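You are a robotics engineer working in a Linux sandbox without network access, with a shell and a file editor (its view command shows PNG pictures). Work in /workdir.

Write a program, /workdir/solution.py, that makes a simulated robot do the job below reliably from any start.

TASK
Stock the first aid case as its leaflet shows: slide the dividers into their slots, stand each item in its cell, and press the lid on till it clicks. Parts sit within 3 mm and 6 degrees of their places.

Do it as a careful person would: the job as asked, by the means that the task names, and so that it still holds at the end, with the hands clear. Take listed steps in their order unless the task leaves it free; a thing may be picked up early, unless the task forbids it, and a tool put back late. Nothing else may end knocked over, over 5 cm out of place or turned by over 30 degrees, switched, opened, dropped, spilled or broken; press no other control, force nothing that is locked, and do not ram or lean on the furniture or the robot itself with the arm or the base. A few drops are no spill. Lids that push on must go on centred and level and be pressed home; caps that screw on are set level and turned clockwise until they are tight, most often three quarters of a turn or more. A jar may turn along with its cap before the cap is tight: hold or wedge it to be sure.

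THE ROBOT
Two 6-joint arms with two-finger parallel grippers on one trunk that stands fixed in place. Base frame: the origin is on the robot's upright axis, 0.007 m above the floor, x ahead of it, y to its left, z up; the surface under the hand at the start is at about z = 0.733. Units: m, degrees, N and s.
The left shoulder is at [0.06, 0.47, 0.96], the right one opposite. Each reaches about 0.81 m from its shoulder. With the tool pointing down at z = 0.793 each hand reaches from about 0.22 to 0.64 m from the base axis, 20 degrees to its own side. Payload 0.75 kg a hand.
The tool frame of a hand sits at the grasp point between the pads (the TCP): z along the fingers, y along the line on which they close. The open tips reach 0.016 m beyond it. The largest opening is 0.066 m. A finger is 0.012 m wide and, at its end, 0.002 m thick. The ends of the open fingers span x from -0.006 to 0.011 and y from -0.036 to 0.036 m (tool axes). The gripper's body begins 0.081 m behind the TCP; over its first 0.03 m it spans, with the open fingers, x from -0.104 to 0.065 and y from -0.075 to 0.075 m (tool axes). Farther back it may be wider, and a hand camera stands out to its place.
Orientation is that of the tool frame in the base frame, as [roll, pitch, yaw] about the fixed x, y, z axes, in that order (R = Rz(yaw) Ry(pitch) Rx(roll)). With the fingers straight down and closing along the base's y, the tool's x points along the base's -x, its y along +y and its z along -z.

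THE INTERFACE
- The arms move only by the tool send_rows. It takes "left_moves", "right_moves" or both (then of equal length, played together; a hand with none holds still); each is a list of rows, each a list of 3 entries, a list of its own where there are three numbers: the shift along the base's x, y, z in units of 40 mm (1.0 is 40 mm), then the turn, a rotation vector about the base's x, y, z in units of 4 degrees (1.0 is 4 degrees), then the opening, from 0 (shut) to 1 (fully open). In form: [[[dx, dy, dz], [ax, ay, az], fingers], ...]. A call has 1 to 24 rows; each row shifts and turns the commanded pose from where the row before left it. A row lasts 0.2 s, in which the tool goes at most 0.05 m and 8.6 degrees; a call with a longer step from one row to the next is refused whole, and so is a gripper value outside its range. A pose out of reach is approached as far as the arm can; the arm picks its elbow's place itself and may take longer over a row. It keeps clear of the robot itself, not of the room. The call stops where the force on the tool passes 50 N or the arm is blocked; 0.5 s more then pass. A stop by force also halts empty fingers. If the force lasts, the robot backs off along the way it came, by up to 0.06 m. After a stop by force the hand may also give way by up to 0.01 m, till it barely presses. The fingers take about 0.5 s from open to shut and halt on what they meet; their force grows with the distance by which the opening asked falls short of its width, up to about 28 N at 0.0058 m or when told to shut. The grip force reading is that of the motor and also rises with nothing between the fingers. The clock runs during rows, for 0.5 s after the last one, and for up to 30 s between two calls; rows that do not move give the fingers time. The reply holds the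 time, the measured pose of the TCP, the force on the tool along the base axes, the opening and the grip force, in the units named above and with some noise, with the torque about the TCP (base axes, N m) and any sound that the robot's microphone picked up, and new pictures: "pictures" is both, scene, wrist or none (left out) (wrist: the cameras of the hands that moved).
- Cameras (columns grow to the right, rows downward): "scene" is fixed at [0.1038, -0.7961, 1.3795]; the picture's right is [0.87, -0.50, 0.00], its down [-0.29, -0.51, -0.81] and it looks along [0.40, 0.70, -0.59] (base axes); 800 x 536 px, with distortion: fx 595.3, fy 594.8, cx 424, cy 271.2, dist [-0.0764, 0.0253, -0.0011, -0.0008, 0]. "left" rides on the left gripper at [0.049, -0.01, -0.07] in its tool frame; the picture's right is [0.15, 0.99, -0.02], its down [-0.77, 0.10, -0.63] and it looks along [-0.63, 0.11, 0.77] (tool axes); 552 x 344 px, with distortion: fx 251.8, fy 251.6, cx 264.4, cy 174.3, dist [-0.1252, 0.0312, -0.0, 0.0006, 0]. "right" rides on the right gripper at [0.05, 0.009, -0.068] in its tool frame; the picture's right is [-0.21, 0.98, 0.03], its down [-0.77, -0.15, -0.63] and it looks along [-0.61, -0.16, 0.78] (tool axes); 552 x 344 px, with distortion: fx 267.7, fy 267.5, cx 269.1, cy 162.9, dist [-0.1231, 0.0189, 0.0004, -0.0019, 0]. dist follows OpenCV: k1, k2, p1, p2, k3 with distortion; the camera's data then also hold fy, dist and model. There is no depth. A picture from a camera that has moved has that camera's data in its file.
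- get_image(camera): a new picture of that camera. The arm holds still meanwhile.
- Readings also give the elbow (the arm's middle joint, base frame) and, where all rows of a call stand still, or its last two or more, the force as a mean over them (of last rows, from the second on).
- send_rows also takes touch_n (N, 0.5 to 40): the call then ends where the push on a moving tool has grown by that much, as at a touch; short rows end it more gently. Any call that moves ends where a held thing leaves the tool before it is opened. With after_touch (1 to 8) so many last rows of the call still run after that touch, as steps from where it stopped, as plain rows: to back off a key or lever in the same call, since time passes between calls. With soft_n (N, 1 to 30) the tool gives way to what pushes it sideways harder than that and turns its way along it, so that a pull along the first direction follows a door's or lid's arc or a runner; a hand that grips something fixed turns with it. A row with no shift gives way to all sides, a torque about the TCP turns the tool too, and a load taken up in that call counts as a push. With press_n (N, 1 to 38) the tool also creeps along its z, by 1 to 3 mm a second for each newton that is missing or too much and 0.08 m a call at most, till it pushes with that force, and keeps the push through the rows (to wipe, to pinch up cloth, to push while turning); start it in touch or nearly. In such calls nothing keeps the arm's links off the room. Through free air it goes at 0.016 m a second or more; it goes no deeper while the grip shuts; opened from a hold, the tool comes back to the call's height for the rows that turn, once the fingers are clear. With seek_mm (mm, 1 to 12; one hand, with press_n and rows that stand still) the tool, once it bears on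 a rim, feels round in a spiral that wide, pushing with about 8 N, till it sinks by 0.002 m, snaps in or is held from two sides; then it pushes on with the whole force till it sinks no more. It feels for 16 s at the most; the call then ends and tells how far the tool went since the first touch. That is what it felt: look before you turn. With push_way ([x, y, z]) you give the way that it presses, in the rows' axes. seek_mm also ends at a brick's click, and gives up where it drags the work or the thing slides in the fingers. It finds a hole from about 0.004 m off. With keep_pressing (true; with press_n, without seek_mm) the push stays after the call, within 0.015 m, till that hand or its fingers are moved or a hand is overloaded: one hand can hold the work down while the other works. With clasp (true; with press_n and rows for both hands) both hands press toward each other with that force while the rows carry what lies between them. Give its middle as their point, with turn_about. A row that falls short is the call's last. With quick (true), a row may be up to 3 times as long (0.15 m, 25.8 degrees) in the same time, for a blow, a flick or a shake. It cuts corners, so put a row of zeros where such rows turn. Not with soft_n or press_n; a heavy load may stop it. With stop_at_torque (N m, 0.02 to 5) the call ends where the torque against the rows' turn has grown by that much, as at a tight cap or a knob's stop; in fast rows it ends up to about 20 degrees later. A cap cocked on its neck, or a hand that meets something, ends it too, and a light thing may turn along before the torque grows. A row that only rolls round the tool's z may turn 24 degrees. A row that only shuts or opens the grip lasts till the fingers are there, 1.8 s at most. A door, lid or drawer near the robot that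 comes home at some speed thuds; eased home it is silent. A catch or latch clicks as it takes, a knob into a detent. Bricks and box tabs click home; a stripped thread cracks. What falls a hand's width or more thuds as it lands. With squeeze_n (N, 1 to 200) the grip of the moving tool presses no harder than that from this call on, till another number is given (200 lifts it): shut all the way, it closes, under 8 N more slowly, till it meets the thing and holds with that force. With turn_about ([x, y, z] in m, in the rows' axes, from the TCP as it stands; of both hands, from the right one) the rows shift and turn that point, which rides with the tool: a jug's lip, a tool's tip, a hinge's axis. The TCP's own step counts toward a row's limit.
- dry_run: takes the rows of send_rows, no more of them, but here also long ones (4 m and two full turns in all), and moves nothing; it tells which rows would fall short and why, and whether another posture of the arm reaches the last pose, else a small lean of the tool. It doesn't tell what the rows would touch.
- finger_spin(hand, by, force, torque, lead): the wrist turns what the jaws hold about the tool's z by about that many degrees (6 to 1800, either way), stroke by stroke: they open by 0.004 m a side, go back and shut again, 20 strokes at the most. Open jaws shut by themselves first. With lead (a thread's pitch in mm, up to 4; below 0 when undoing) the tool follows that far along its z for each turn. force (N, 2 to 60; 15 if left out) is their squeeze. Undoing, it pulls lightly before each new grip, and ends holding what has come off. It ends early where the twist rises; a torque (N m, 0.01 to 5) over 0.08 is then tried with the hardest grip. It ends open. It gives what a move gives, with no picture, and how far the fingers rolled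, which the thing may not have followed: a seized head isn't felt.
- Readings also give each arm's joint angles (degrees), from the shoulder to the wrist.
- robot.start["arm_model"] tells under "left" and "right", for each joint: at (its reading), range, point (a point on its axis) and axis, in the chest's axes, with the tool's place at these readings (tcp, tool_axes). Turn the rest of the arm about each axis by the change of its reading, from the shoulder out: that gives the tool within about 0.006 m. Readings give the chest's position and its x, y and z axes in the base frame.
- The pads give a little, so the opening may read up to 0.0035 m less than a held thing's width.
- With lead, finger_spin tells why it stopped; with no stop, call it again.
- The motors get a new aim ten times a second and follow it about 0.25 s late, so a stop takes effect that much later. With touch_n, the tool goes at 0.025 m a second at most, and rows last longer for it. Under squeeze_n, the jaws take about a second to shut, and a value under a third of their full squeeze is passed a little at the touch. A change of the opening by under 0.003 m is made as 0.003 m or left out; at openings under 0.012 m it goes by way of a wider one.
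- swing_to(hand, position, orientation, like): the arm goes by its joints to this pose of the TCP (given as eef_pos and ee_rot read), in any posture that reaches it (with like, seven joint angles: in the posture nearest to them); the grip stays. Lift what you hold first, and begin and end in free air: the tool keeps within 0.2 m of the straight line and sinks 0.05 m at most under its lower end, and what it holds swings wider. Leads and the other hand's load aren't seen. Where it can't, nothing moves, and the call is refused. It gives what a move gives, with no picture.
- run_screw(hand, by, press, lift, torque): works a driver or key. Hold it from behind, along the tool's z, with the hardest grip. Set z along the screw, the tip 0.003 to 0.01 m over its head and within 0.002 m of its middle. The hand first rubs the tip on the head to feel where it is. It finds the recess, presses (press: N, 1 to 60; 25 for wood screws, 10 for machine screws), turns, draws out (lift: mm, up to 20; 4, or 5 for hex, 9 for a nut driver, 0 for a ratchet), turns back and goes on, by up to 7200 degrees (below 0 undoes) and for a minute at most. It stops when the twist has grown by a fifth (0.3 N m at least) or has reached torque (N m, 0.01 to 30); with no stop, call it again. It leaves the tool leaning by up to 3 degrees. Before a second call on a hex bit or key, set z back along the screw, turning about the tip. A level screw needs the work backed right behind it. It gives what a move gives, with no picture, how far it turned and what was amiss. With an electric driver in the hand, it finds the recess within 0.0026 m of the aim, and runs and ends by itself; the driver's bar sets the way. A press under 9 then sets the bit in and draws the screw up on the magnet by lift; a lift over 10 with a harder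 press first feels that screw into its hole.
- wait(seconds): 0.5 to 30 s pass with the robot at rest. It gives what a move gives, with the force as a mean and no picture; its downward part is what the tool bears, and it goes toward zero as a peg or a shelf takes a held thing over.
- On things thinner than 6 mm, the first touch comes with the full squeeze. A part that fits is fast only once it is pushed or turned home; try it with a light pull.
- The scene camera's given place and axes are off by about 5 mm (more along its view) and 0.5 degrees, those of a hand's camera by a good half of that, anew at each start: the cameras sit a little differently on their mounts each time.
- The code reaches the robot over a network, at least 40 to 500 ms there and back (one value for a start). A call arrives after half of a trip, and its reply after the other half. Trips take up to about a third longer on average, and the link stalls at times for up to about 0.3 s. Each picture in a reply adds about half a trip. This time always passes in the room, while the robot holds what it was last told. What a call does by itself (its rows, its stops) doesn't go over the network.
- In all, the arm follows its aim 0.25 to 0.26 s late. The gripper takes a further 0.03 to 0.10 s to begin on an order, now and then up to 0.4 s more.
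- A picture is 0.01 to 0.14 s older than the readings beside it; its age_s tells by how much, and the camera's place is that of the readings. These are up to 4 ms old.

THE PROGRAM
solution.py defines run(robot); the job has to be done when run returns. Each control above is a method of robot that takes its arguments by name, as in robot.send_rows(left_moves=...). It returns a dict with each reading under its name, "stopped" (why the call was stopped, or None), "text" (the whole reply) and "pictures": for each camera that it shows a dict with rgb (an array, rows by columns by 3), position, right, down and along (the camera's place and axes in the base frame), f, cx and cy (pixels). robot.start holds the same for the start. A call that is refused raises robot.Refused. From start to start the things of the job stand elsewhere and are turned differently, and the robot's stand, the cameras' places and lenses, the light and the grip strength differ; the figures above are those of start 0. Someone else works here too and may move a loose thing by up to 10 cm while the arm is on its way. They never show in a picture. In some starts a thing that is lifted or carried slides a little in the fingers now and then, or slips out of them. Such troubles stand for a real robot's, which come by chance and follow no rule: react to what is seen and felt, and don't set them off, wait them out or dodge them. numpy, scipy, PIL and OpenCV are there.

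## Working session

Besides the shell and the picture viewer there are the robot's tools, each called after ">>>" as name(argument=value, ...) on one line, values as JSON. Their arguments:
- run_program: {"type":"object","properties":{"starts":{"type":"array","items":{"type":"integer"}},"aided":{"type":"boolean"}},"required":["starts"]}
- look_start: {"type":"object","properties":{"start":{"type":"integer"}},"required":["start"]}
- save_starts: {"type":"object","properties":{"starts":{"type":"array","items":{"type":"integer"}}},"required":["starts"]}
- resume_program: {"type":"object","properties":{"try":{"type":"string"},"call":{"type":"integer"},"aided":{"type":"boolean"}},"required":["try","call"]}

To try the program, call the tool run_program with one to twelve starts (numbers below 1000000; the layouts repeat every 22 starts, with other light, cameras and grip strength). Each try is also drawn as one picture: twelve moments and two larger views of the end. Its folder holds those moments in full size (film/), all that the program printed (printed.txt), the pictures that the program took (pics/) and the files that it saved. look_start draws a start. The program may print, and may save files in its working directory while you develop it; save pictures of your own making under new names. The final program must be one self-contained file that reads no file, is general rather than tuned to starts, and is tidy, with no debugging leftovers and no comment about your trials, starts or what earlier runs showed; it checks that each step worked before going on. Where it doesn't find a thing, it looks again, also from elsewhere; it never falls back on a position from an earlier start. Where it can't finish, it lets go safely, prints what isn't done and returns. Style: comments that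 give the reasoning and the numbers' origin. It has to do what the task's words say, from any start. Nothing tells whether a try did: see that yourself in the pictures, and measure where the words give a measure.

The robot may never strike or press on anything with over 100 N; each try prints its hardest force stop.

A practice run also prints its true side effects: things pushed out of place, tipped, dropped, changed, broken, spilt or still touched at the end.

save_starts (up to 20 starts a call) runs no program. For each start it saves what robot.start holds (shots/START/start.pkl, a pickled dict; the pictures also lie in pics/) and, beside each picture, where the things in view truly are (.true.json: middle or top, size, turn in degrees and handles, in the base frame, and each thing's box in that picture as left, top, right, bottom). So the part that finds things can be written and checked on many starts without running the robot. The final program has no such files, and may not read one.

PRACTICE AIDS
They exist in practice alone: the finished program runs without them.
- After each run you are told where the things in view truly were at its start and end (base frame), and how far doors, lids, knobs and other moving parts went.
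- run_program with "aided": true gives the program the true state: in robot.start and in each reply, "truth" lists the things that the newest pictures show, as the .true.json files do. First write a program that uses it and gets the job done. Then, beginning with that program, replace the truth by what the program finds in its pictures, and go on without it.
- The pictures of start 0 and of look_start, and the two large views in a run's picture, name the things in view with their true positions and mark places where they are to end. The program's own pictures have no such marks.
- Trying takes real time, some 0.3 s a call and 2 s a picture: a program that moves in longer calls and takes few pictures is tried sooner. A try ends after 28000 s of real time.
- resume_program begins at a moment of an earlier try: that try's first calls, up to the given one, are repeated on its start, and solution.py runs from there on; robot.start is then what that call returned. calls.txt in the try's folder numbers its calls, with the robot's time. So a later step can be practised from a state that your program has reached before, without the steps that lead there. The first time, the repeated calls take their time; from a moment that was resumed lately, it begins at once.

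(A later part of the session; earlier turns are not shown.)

>>> run_program(starts=[111,90,100,91,92,93], aided=true)

```text
start 111: the program ran to its end; ended at 1210 s after 528 calls; force stops 0; side effects: none; picture: runs/045_start111/film.png
truly, at the start (base frame, m): first aid case middle [0.57, 0.122, 0.762], turned -92.0 degrees; case divider middle [0.451, -0.14, 0.77], turned 96.0 degrees; case divider middle [0.449, -0.166, 0.77], turned 86.0 degrees; case divider middle [0.461, -0.231, 0.77], turned 91.0 degrees; case divider middle [0.454, -0.275, 0.77], turned 107.0 degrees; case divider middle [0.497, -0.115, 0.77], turned 76.0 degrees; case divider middle [0.525, -0.19, 0.77], turned 96.0 degrees; case divider middle [0.517, -0.25, 0.77], turned 99.0 degrees; case divider middle [0.509, -0.313, 0.77], turned 77.0 degrees; eye wash bottle middle [0.414, 0.307, 0.782], turned 93.0 degrees; burn gel jar middle [0.464, 0.512, 0.776], turned 8.0 degrees; bandage strip box middle [0.59, 0.335, 0.781], turned 110.0 degrees; gauze pad box middle [0.579, 0.403, 0.777], turned -169.0 degrees; elastic bandage middle [0.48, 0.444, 0.775]; exam glove box middle [0.551, 0.527, 0.779], turned 168.0 degrees; iodine bottle middle [0.483, 0.375, 0.783], turned 132.0 degrees
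truly, at the end (base frame, m): first aid case middle [0.465, 0.046, 0.762], turned 6.0 degrees; case divider middle [0.47, 0.01, 0.772], turned -174.0 degrees; case divider middle [0.544, 0.019, 0.772], turned -174.0 degrees; case divider middle [0.411, 0.075, 0.772], turned -173.0 degrees; case divider middle [0.445, 0.008, 0.772], turned -174.0 degrees; case divider middle [0.395, 0.002, 0.772], turned -173.0 degrees; case divider middle [0.511, 0.086, 0.772], turned -174.0 degrees; case divider middle [0.561, 0.091, 0.772], turned -174.0 degrees; case divider middle [0.462, 0.08, 0.772], turned -174.0 degrees; eye wash bottle middle [0.37, 0.0, 0.784], turned 92.0 degrees; burn gel jar middle [0.42, 0.005, 0.778], turned -29.0 degrees; bandage strip box middle [0.457, 0.008, 0.783], turned 6.0 degrees; gauze pad box middle [0.507, 0.014, 0.779], turned -173.0 degrees; elastic bandage middle [0.568, 0.022, 0.777]; exam glove box middle [0.375, 0.07, 0.781], turned -174.0 degrees; iodine bottle middle [0.437, 0.077, 0.785], turned 141.0 degrees
Trying again, as the eye wash bottle has slipped from the fingers.
The case is stocked and its lid has clicked home.
calls 528 cpu 107

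start 90: the program ran to its end; ended at 1284 s after 483 calls; force stops 0; side effects: none; picture: runs/045_start90/film.png
truly, at the start (base frame, m): first aid case middle [0.566, 0.146, 0.768], turned -77.0 degrees; case divider middle [0.454, -0.133, 0.776], turned 89.0 degrees; case divider middle [0.454, -0.171, 0.776], turned 95.0 degrees; case divider middle [0.488, -0.215, 0.776], turned 114.0 degrees; case divider middle [0.516, -0.286, 0.776], turned 108.0 degrees; case divider middle [0.518, -0.094, 0.776], turned -72.0 degrees; case divider middle [0.531, -0.154, 0.776], turned 90.0 degrees; case divider middle [0.553, -0.203, 0.776], turned 112.0 degrees; case divider middle [0.574, -0.303, 0.776], turned 122.0 degrees; eye wash bottle middle [0.41, 0.566, 0.787], turned 116.0 degrees; burn gel jar middle [0.331, 0.521, 0.781], turned 116.0 degrees; bandage strip box middle [0.518, 0.387, 0.786], turned -88.0 degrees; gauze pad box middle [0.475, 0.563, 0.782], turned -104.0 degrees; elastic bandage middle [0.41, 0.472, 0.78]; exam glove box middle [0.51, 0.474, 0.784], turned -51.0 degrees; iodine bottle middle [0.347, 0.458, 0.788], turned 177.0 degrees
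truly, at the end (base frame, m): first aid case middle [0.447, 0.04, 0.768], turned 10.0 degrees; case divider middle [0.391, 0.066, 0.778], turned -170.0 degrees; case divider middle [0.539, 0.092, 0.778], turned -170.0 degrees; case divider middle [0.453, 0.006, 0.778], turned -170.0 degrees; case divider middle [0.379, -0.008, 0.778], turned -170.0 degrees; case divider middle [0.49, 0.084, 0.778], turned 10.0 degrees; case divider middle [0.441, 0.075, 0.778], turned -170.0 degrees; case divider middle [0.428, 0.002, 0.778], turned -170.0 degrees; eye wash bottle middle [0.354, -0.013, 0.79], turned 83.0 degrees; burn gel jar middle [0.404, -0.004, 0.784], turned 80.0 degrees; bandage strip box middle [0.442, 0.003, 0.789], turned -170.0 degrees; gauze pad box middle [0.492, 0.012, 0.785], turned 10.0 degrees; elastic bandage middle [0.552, 0.026, 0.783]; exam glove box middle [0.355, 0.059, 0.787], turned 10.0 degrees; iodine bottle middle [0.416, 0.07, 0.791], turned -128.0 degrees; cotton ball jar middle [0.467, 0.079, 0.784], turned 108.0 degrees
Trying again, as the alcohol wipe box does not go into its cell.
The case is stocked and its lid has clicked home.
calls 483 cpu 99

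start 100: the program ran to its end; ended at 1110 s after 474 calls; force stops 0; side effects: none; picture: runs/045_start100/film.png
truly, at the start (base frame, m): first aid case middle [0.533, 0.135, 0.767], turned -82.0 degrees; case divider middle [0.4, -0.086, 0.775], turned 91.0 degrees; case divider middle [0.4, -0.137, 0.775], turned 93.0 degrees; case divider middle [0.395, -0.205, 0.775], turned 96.0 degrees; case divider middle [0.393, -0.263, 0.775], turned 99.0 degrees; case divider middle [0.454, -0.073, 0.775], turned 87.0 degrees; case divider middle [0.477, -0.157, 0.775], turned 92.0 degrees; case divider middle [0.474, -0.237, 0.775], turned 72.0 degrees; case divider middle [0.456, -0.297, 0.775], turned 83.0 degrees; eye wash bottle middle [0.434, 0.376, 0.787], turned -127.0 degrees; burn gel jar middle [0.465, 0.523, 0.781], turned 114.0 degrees; bandage strip box middle [0.543, 0.363, 0.786], turned -102.0 degrees; gauze pad box middle [0.529, 0.544, 0.782], turned 144.0 degrees; elastic bandage middle [0.368, 0.33, 0.781]; exam glove box middle [0.526, 0.43, 0.784], turned 102.0 degrees; iodine bottle middle [0.433, 0.478, 0.788], turned 38.0 degrees
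truly, at the end (base frame, m): first aid case middle [0.432, 0.045, 0.767], turned 0.0 degrees; case divider middle [0.382, 0.08, 0.777], turned 180.0 degrees; case divider middle [0.482, 0.08, 0.777], turned -180.0 degrees; case divider middle [0.407, 0.011, 0.777], turned 180.0 degrees; case divider middle [0.507, 0.01, 0.777], turned 180.0 degrees; case divider middle [0.432, 0.08, 0.777], turned -180.0 degrees; case divider middle [0.533, 0.08, 0.777], turned 180.0 degrees; case divider middle [0.357, 0.011, 0.777], turned 180.0 degrees; case divider middle [0.432, 0.011, 0.777], turned 180.0 degrees; eye wash bottle middle [0.332, 0.009, 0.789], turned -143.0 degrees; burn gel jar middle [0.383, 0.009, 0.783], turned 54.0 degrees; bandage strip box middle [0.418, 0.01, 0.788], turned 180.0 degrees; gauze pad box middle [0.469, 0.01, 0.784], turned 180.0 degrees; elastic bandage middle [0.533, 0.009, 0.782]; exam glove box middle [0.345, 0.08, 0.786], turned 180.0 degrees; iodine bottle middle [0.408, 0.081, 0.79], turned -6.0 degrees
The case is stocked and its lid has clicked home.
calls 474 cpu 108

start 91: the program ran to its end; ended at 1182 s after 496 calls; force stops 0; side effects: none; picture: runs/045_start91/film.png
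truly, at the start (base frame, m): first aid case middle [0.529, -0.022, 0.752], turned -96.0 degrees; case divider middle [0.317, -0.186, 0.76], turned -114.0 degrees; case divider middle [0.324, -0.26, 0.76], turned 84.0 degrees; case divider middle [0.288, -0.316, 0.76], turned 72.0 degrees; case divider middle [0.288, -0.412, 0.76], turned 90.0 degrees; case divider middle [0.385, -0.241, 0.76], turned 64.0 degrees; case divider middle [0.362, -0.296, 0.76], turned 86.0 degrees; case divider middle [0.356, -0.323, 0.76], turned 82.0 degrees; case divider middle [0.349, -0.429, 0.76], turned 84.0 degrees; eye wash bottle middle [0.484, 0.331, 0.772], turned 137.0 degrees; burn gel jar middle [0.498, 0.217, 0.766], turned 123.0 degrees; bandage strip box middle [0.452, 0.187, 0.771], turned -98.0 degrees; gauze pad box middle [0.585, 0.349, 0.767], turned -8.0 degrees; elastic bandage middle [0.419, 0.377, 0.765]; exam glove box middle [0.58, 0.273, 0.769], turned -51.0 degrees; iodine bottle middle [0.52, 0.397, 0.773], turned 93.0 degrees
truly, at the end (base frame, m): first aid case middle [0.359, 0.026, 0.752], turned 82.0 degrees; case divider middle [0.325, 0.031, 0.762], turned 82.0 degrees; case divider middle [0.383, -0.053, 0.762], turned -98.0 degrees; case divider middle [0.333, 0.081, 0.762], turned -98.0 degrees; case divider middle [0.34, 0.13, 0.762], turned 82.0 degrees; case divider middle [0.39, -0.003, 0.762], turned -98.0 degrees; case divider middle [0.395, 0.021, 0.762], turned -98.0 degrees; case divider middle [0.405, 0.095, 0.762], turned -98.0 degrees; case divider middle [0.318, -0.018, 0.762], turned 82.0 degrees; eye wash bottle middle [0.379, -0.078, 0.774], turned -110.0 degrees; burn gel jar middle [0.388, -0.029, 0.768], turned 161.0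 degrees; bandage strip box middle [0.394, 0.009, 0.773], turned -99.0 degrees; gauze pad box middle [0.4, 0.059, 0.769], turned -98.0 degrees; elastic bandage middle [0.408, 0.12, 0.767]; exam glove box middle [0.311, -0.055, 0.771], turned -98.0 degrees; iodine bottle middle [0.321, 0.005, 0.775], turned 26.0 degrees
Trying again, as the fingers missed the divider.
Trying again, as the eye wash bottle has slipped from the fingers.
The case is stocked and its lid has clicked home.
calls 496 cpu 150

start 92: the program ran to its end; ended at 1157 s after 489 calls; force stops 0; side effects: none; picture: runs/045_start92/film.png
truly, at the start (base frame, m): first aid case middle [0.492, 0.048, 0.764], turned -75.0 degrees; case divider middle [0.397, -0.181, 0.772], turned 87.0 degrees; case divider middle [0.369, -0.236, 0.772], turned -96.0 degrees; case divider middle [0.37, -0.272, 0.772], turned 71.0 degrees; case divider middle [0.363, -0.333, 0.772], turned 96.0 degrees; case divider middle [0.457, -0.173, 0.772], turned 80.0 degrees; case divider middle [0.452, -0.217, 0.772], turned 74.0 degrees; case divider middle [0.426, -0.272, 0.772], turned 68.0 degrees; case divider middle [0.417, -0.386, 0.772], turned 76.0 degrees; eye wash bottle middle [0.466, 0.287, 0.784], turned 102.0 degrees; burn gel jar middle [0.35, 0.239, 0.778], turned 106.0 degrees; bandage strip box middle [0.543, 0.254, 0.783], turned 86.0 degrees; gauze pad box middle [0.54, 0.354, 0.779], turned -75.0 degrees; elastic bandage middle [0.438, 0.432, 0.777]; exam glove box middle [0.52, 0.436, 0.781], turned 155.0 degrees; iodine bottle middle [0.469, 0.366, 0.785], turned 89.0 degrees
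truly, at the end (base frame, m): first aid case middle [0.417, 0.055, 0.764], turned 49.0 degrees; case divider middle [0.358, 0.041, 0.774], turned -131.0 degrees; case divider middle [0.493, 0.089, 0.774], turned 49.0 degrees; case divider middle [0.444, 0.032, 0.774], turned -131.0 degrees; case divider middle [0.428, 0.013, 0.774], turned -131.0 degrees; case divider middle [0.391, 0.078, 0.774], turned -131.0 degrees; case divider middle [0.424, 0.116, 0.774], turned -131.0 degrees; case divider middle [0.456, 0.154, 0.774], turned -131.0 degrees; case divider middle [0.395, -0.024, 0.774], turned -131.0 degrees; eye wash bottle middle [0.379, -0.043, 0.786], turned -3.0 degrees; burn gel jar middle [0.411, -0.007, 0.78], turned -145.0 degrees; bandage strip box middle [0.437, 0.022, 0.785], turned -130.0 degrees; gauze pad box middle [0.468, 0.062, 0.781], turned 49.0 degrees; elastic bandage middle [0.508, 0.109, 0.779]; exam glove box middle [0.334, 0.012, 0.783], turned -130.0 degrees; iodine bottle middle [0.374, 0.059, 0.787], turned -13.0 degrees
Trying again, as the exam glove box is not where it was.
The case is stocked and its lid has clicked home.
calls 489 cpu 113

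start 93: the program ran to its end; ended at 1172 s after 459 calls; force stops 0; side effects: none; picture: runs/045_start93/film.png
truly, at the start (base frame, m): first aid case middle [0.589, -0.019, 0.76], turned -103.0 degrees; case divider middle [0.376, -0.16, 0.768], turned 73.0 degrees; case divider middle [0.361, -0.253, 0.768], turned 67.0 degrees; case divider middle [0.327, -0.321, 0.768], turned 62.0 degrees; case divider middle [0.311, -0.34, 0.768], turned 66.0 degrees; case divider middle [0.454, -0.193, 0.768], turned 63.0 degrees; case divider middle [0.408, -0.237, 0.768], turned 87.0 degrees; case divider middle [0.417, -0.303, 0.768], turned 78.0 degrees; case divider middle [0.375, -0.369, 0.768], turned 80.0 degrees; eye wash bottle middle [0.527, 0.411, 0.78], turned 34.0 degrees; burn gel jar middle [0.516, 0.359, 0.774], turned -78.0 degrees; bandage strip box middle [0.57, 0.213, 0.779], turned 81.0 degrees; gauze pad box middle [0.662, 0.381, 0.775], turned 77.0 degrees; elastic bandage middle [0.488, 0.25, 0.773]; exam glove box middle [0.663, 0.299, 0.777], turned -18.0 degrees; iodine bottle middle [0.594, 0.437, 0.781], turned -174.0 degrees
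truly, at the end (base frame, m): first aid case middle [0.448, 0.026, 0.76], turned -75.0 degrees; case divider middle [0.483, 0.035, 0.77], turned 105.0 degrees; case divider middle [0.508, -0.062, 0.77], turned 105.0 degrees; case divider middle [0.415, 0.017, 0.77], turned 105.0 degrees; case divider middle [0.435, -0.056, 0.77], turned 105.0 degrees; case divider middle [0.47, 0.083, 0.77], turned 105.0 degrees; case divider middle [0.395, 0.089, 0.77], turned 105.0 degrees; case divider middle [0.496, -0.013, 0.77], turned 105.0 degrees; case divider middle [0.409, 0.041, 0.77], turned 105.0 degrees; eye wash bottle middle [0.389, 0.114, 0.782], turned -90.0 degrees; burn gel jar middle [0.402, 0.064, 0.776], turned -109.0 degrees; bandage strip box middle [0.412, 0.029, 0.781], turned 105.0 degrees; gauze pad box middle [0.425, -0.018, 0.777], turned -75.0 degrees; elastic bandage middle [0.439, -0.079, 0.775]; exam glove box middle [0.461, 0.121, 0.779], turned -75.0 degrees; iodine bottle middle [0.477, 0.06, 0.783], turned 125.0 degrees
Trying again, as the gauze pad box has slipped from the fingers.
The case is stocked and its lid has clicked home.
calls 459 cpu 101
```

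```bash
cd /workdir && python3 t_jolt.py 045; python3 sm.py 045 | cut -c1-150 | head -60
```

```text
43 lean miss handmove own tray_close tray_lift n yaw
[22.8 -0.   0.1 -0.1 -0.  -0.   3.9 -0.1] [14.7  0.3  0.4  0.6  0.1  0.1  1.9  0.2]
045_start100 59 [47.   0.1 -0.  -0.9 -0.4 -0.3  7.  -0.1]
own vs miss+move: residual sd 0.4458330403654794 own>1.5: 0
== 045_start90
  338 in hand [4.4 3.3 3. 4.5 -4.6 -0.7 | alcohol w l c1.9 L12
  345 in hand [4.4 3.3 2.4 4.2 -3.9 -1.3 | alcohol w l c1.9 L12
  351 MISHAP the alcohol wipe box does not go into its cell | alcohol w l c1.9 L12
  351 SET DOWN (450.1 355.0 752.2 y-90.5 t0.5) | alcohol w l c1.9 L12
  445 SEAT elastic bandage [-1.2 2. -0.6 0. 0.4 -2.3] s0.75 c0.91 | gauze pad l c2.0 L16
  445 SEAT eye wash bottle [-0.7 2.6 -0.1 -0.2 -0.2 -0.1] s0.00 c0.07 | gauze pad l c2.0 L16
  483 FINAL gau[1.8,-0.4] ela[0.9,2.7] | 
== 045_start91
  27 missing ['divider', 'divider', 'divider'] | 
  27 SEARCH ['divider', 'divider', 'divider'] [365. 259.1 936.5] | 
  30 SEARCH ['divider', 'divider', 'divider'] [411.5 -325.3 735.3] | 
  58 fit before s0.49 c0.67 n132 | divider r c0.4 L0
  67 MISHAP the fingers missed the divider | divider r c0.4 L0
  69 SEARCH ['divider'] [324.7 -190. 837.8] | divider r c0.4 L0
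  158 in hand [0.8 2.2 -4.7 3.2 -1.1 0.6 | divider r c1.1 L15
  390 STOPPED stopped in row 7 (left hand): the held thing left the tool; the commanded pose is now the measured one | eye wash  l c1.9 L20
  390 TEXT heard: thud | eye wash  l c1.9 L20
  390 SHORT [-19.6 23.9 93.9 -17.4 49.4 63.5] | eye wash  l c1.9 L20
  392 MISHAP the eye wash bottle has slipped from the fingers | eye wash  l c1.9 L20
  392 SEARCH ['eye wash bottle'] [455.4 279.9 913.3] | eye wash  l c1.9 L20
  398 fit before s0.47 c0.99 n133 | eye wash  l c1.9 L15
  404 fit held s0.47 c0.99 n136 | eye wash  l c1.9 L15
  478 in hand [-0. -2.2 -6.3 -1.8 -0.1 -0.6 | lid r c1.1 L20
  478 surprise 6.9 | lid r c1.1 L20
  496 FINAL ban[0.9,-2.0] | 
== 045_start92
  267 fit before s0.22 c0.23 n192 | exam glov l c0.7 L10
  267 MISHAP the exam glove box is not where it was | exam glov l c0.7 L10
  267 SEARCH ['exam glove box'] [475.2 445.5 856.2] | exam glov l c0.7 L10
  324 UNSEATED cotton ball jar | cotton ba l c0.5 L0
  489 FINAL | 
== 045_start93
  236 in hand [0.8 0.9 -7.8 0.9 0.5 0.5 | exam glov l c1.8 L20
  236 SHIFTED | exam glov l c1.8 L20
  238 in hand [-1.3 0.3 -7.1 0.2 1.7 0.1 | exam glov l c1.8 L20
  278 fit held s0.49 c0.86 n136 | iodine bo l c0.8 L10
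  399 STOPPED stopped in row 5 (left hand): the held thing left the tool; the commanded pose is now the measured one | gauze pad l c2.8 L18
  399 SHORT [-3.1 61. 42.9 -16.9 63.8 104.5] | gauze pad l c2.8 L18
  404 MISHAP the gauze pad box has slipped from the fingers | gauze pad l c2.8 L18
  406 SEARCH ['gauze pad box'] [660.9 374.8 890.9] | gauze pad l c2.8 L18
  418 in hand [2. -3.5 2.6 -5.3 -0.2 2.5 | gauze pad l c3.7 L25
  459 FINAL exa[-0.8,2.2] | 
== 045_start100
  29 CASE NOT SEEN | 
  30 surprise 41.9 | 
  257 SEAT elastic bandage [-3.4 0.8 -1.1 0.3 0.4 2.7] s0.71 c0.93 | elastic b l c2.6 L25
  259 UNSEATED elastic bandage | elastic b l c2.6 L25
  474 FINAL | 
== 045_start111
  34 surprise 11.3 | 
  35 surprise 10.5 | 
  313 in hand [0.6 -0.1 -4.8 -0.1 0. 0.2 | exam glov l c0.5 L0
  406 STOPPED stopped in row 6 (left hand): the held thing left the tool; the commanded pose is now the measured one | eye wash  l c0.6 L5
  406 SHORT [-23.4 26.9 102.2 -3.3 45.4 5.5] | eye wash  l c0.6 L5
  408 MISHAP the eye wash bottle has slipped from the fingers | eye wash  l c0.6 L5
  410 SEARCH ['eye wash bottle'] [417.1 305.1 885.8] | eye wash  l c0.6 L5
  510 LID FAILED | lid r c11.7 L31
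  528 FINAL | 
```

```bash
cd /workdir && ls && wc -l src/*.py && cat build.sh
```

```text
__pycache__
ana6.py
ana7.py
ana8.py
ana9.py
build.sh
cal
cal0.pkl
cal10.pkl
cal16.pkl
cam.py
data.py
dev.py
dev_view.py
e5
ed.py
ev.py
exp1.py
exp2.py
exp_b.py
exp_cal.py
exp_pinch.py
exp_survey.py
fing.py
fingers.pkl
fitcase.py
fitfinger.py
fr.py
jt.py
kin.py
lg.sh
method.txt
mont.py
mounts.pkl
old_chain.py
pics
plot.py
probe.py
rel.py
replay.py
resume.txt
runs
shots
sm.py
solution.py
src
start0
stop_at.txt
t.py
t_b2.py
t_b3.py
t_b4.py
t_band.py
t_best.py
t_case.py
t_div.py
t_face.py
t_fing.py
t_hand.py
t_hand2.py
t_hand3.py
t_items.py
t_jolt.py
t_k.py
t_l.py
t_leaf.py
t_leaf2.py
t_leaf3.py
t_leaf4.py
t_map.py
t_map2.py
t_plan.py
t_plan2.py
t_round.py
t_round2.py
t_shape.py
t_shape2.py
t_snap.py
t_station.py
t_tray.py
t_tray2.py
t_tray3.py
tail_dev.py
tk.py
tq.py
tr.py
v
   225 src/10_geom.py
   176 src/15_models.py
   319 src/20_vision.py
   327 src/30_arm.py
    84 src/40_case.py
    45 src/42_leaflet.py
   187 src/45_plan.py
   253 src/50_bench.py
   445 src/60_job.py
  2061 total
#!/bin/sh
# build.sh dev | final
cd /workdir
if [ "$1" = final ]; then cat src/*.py | grep -v '#DEV$' > solution.py; else cat src/*.py tail_dev.py $2 > solution.py; fi
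python3 -m py_compile solution.py && wc -l solution.py
```

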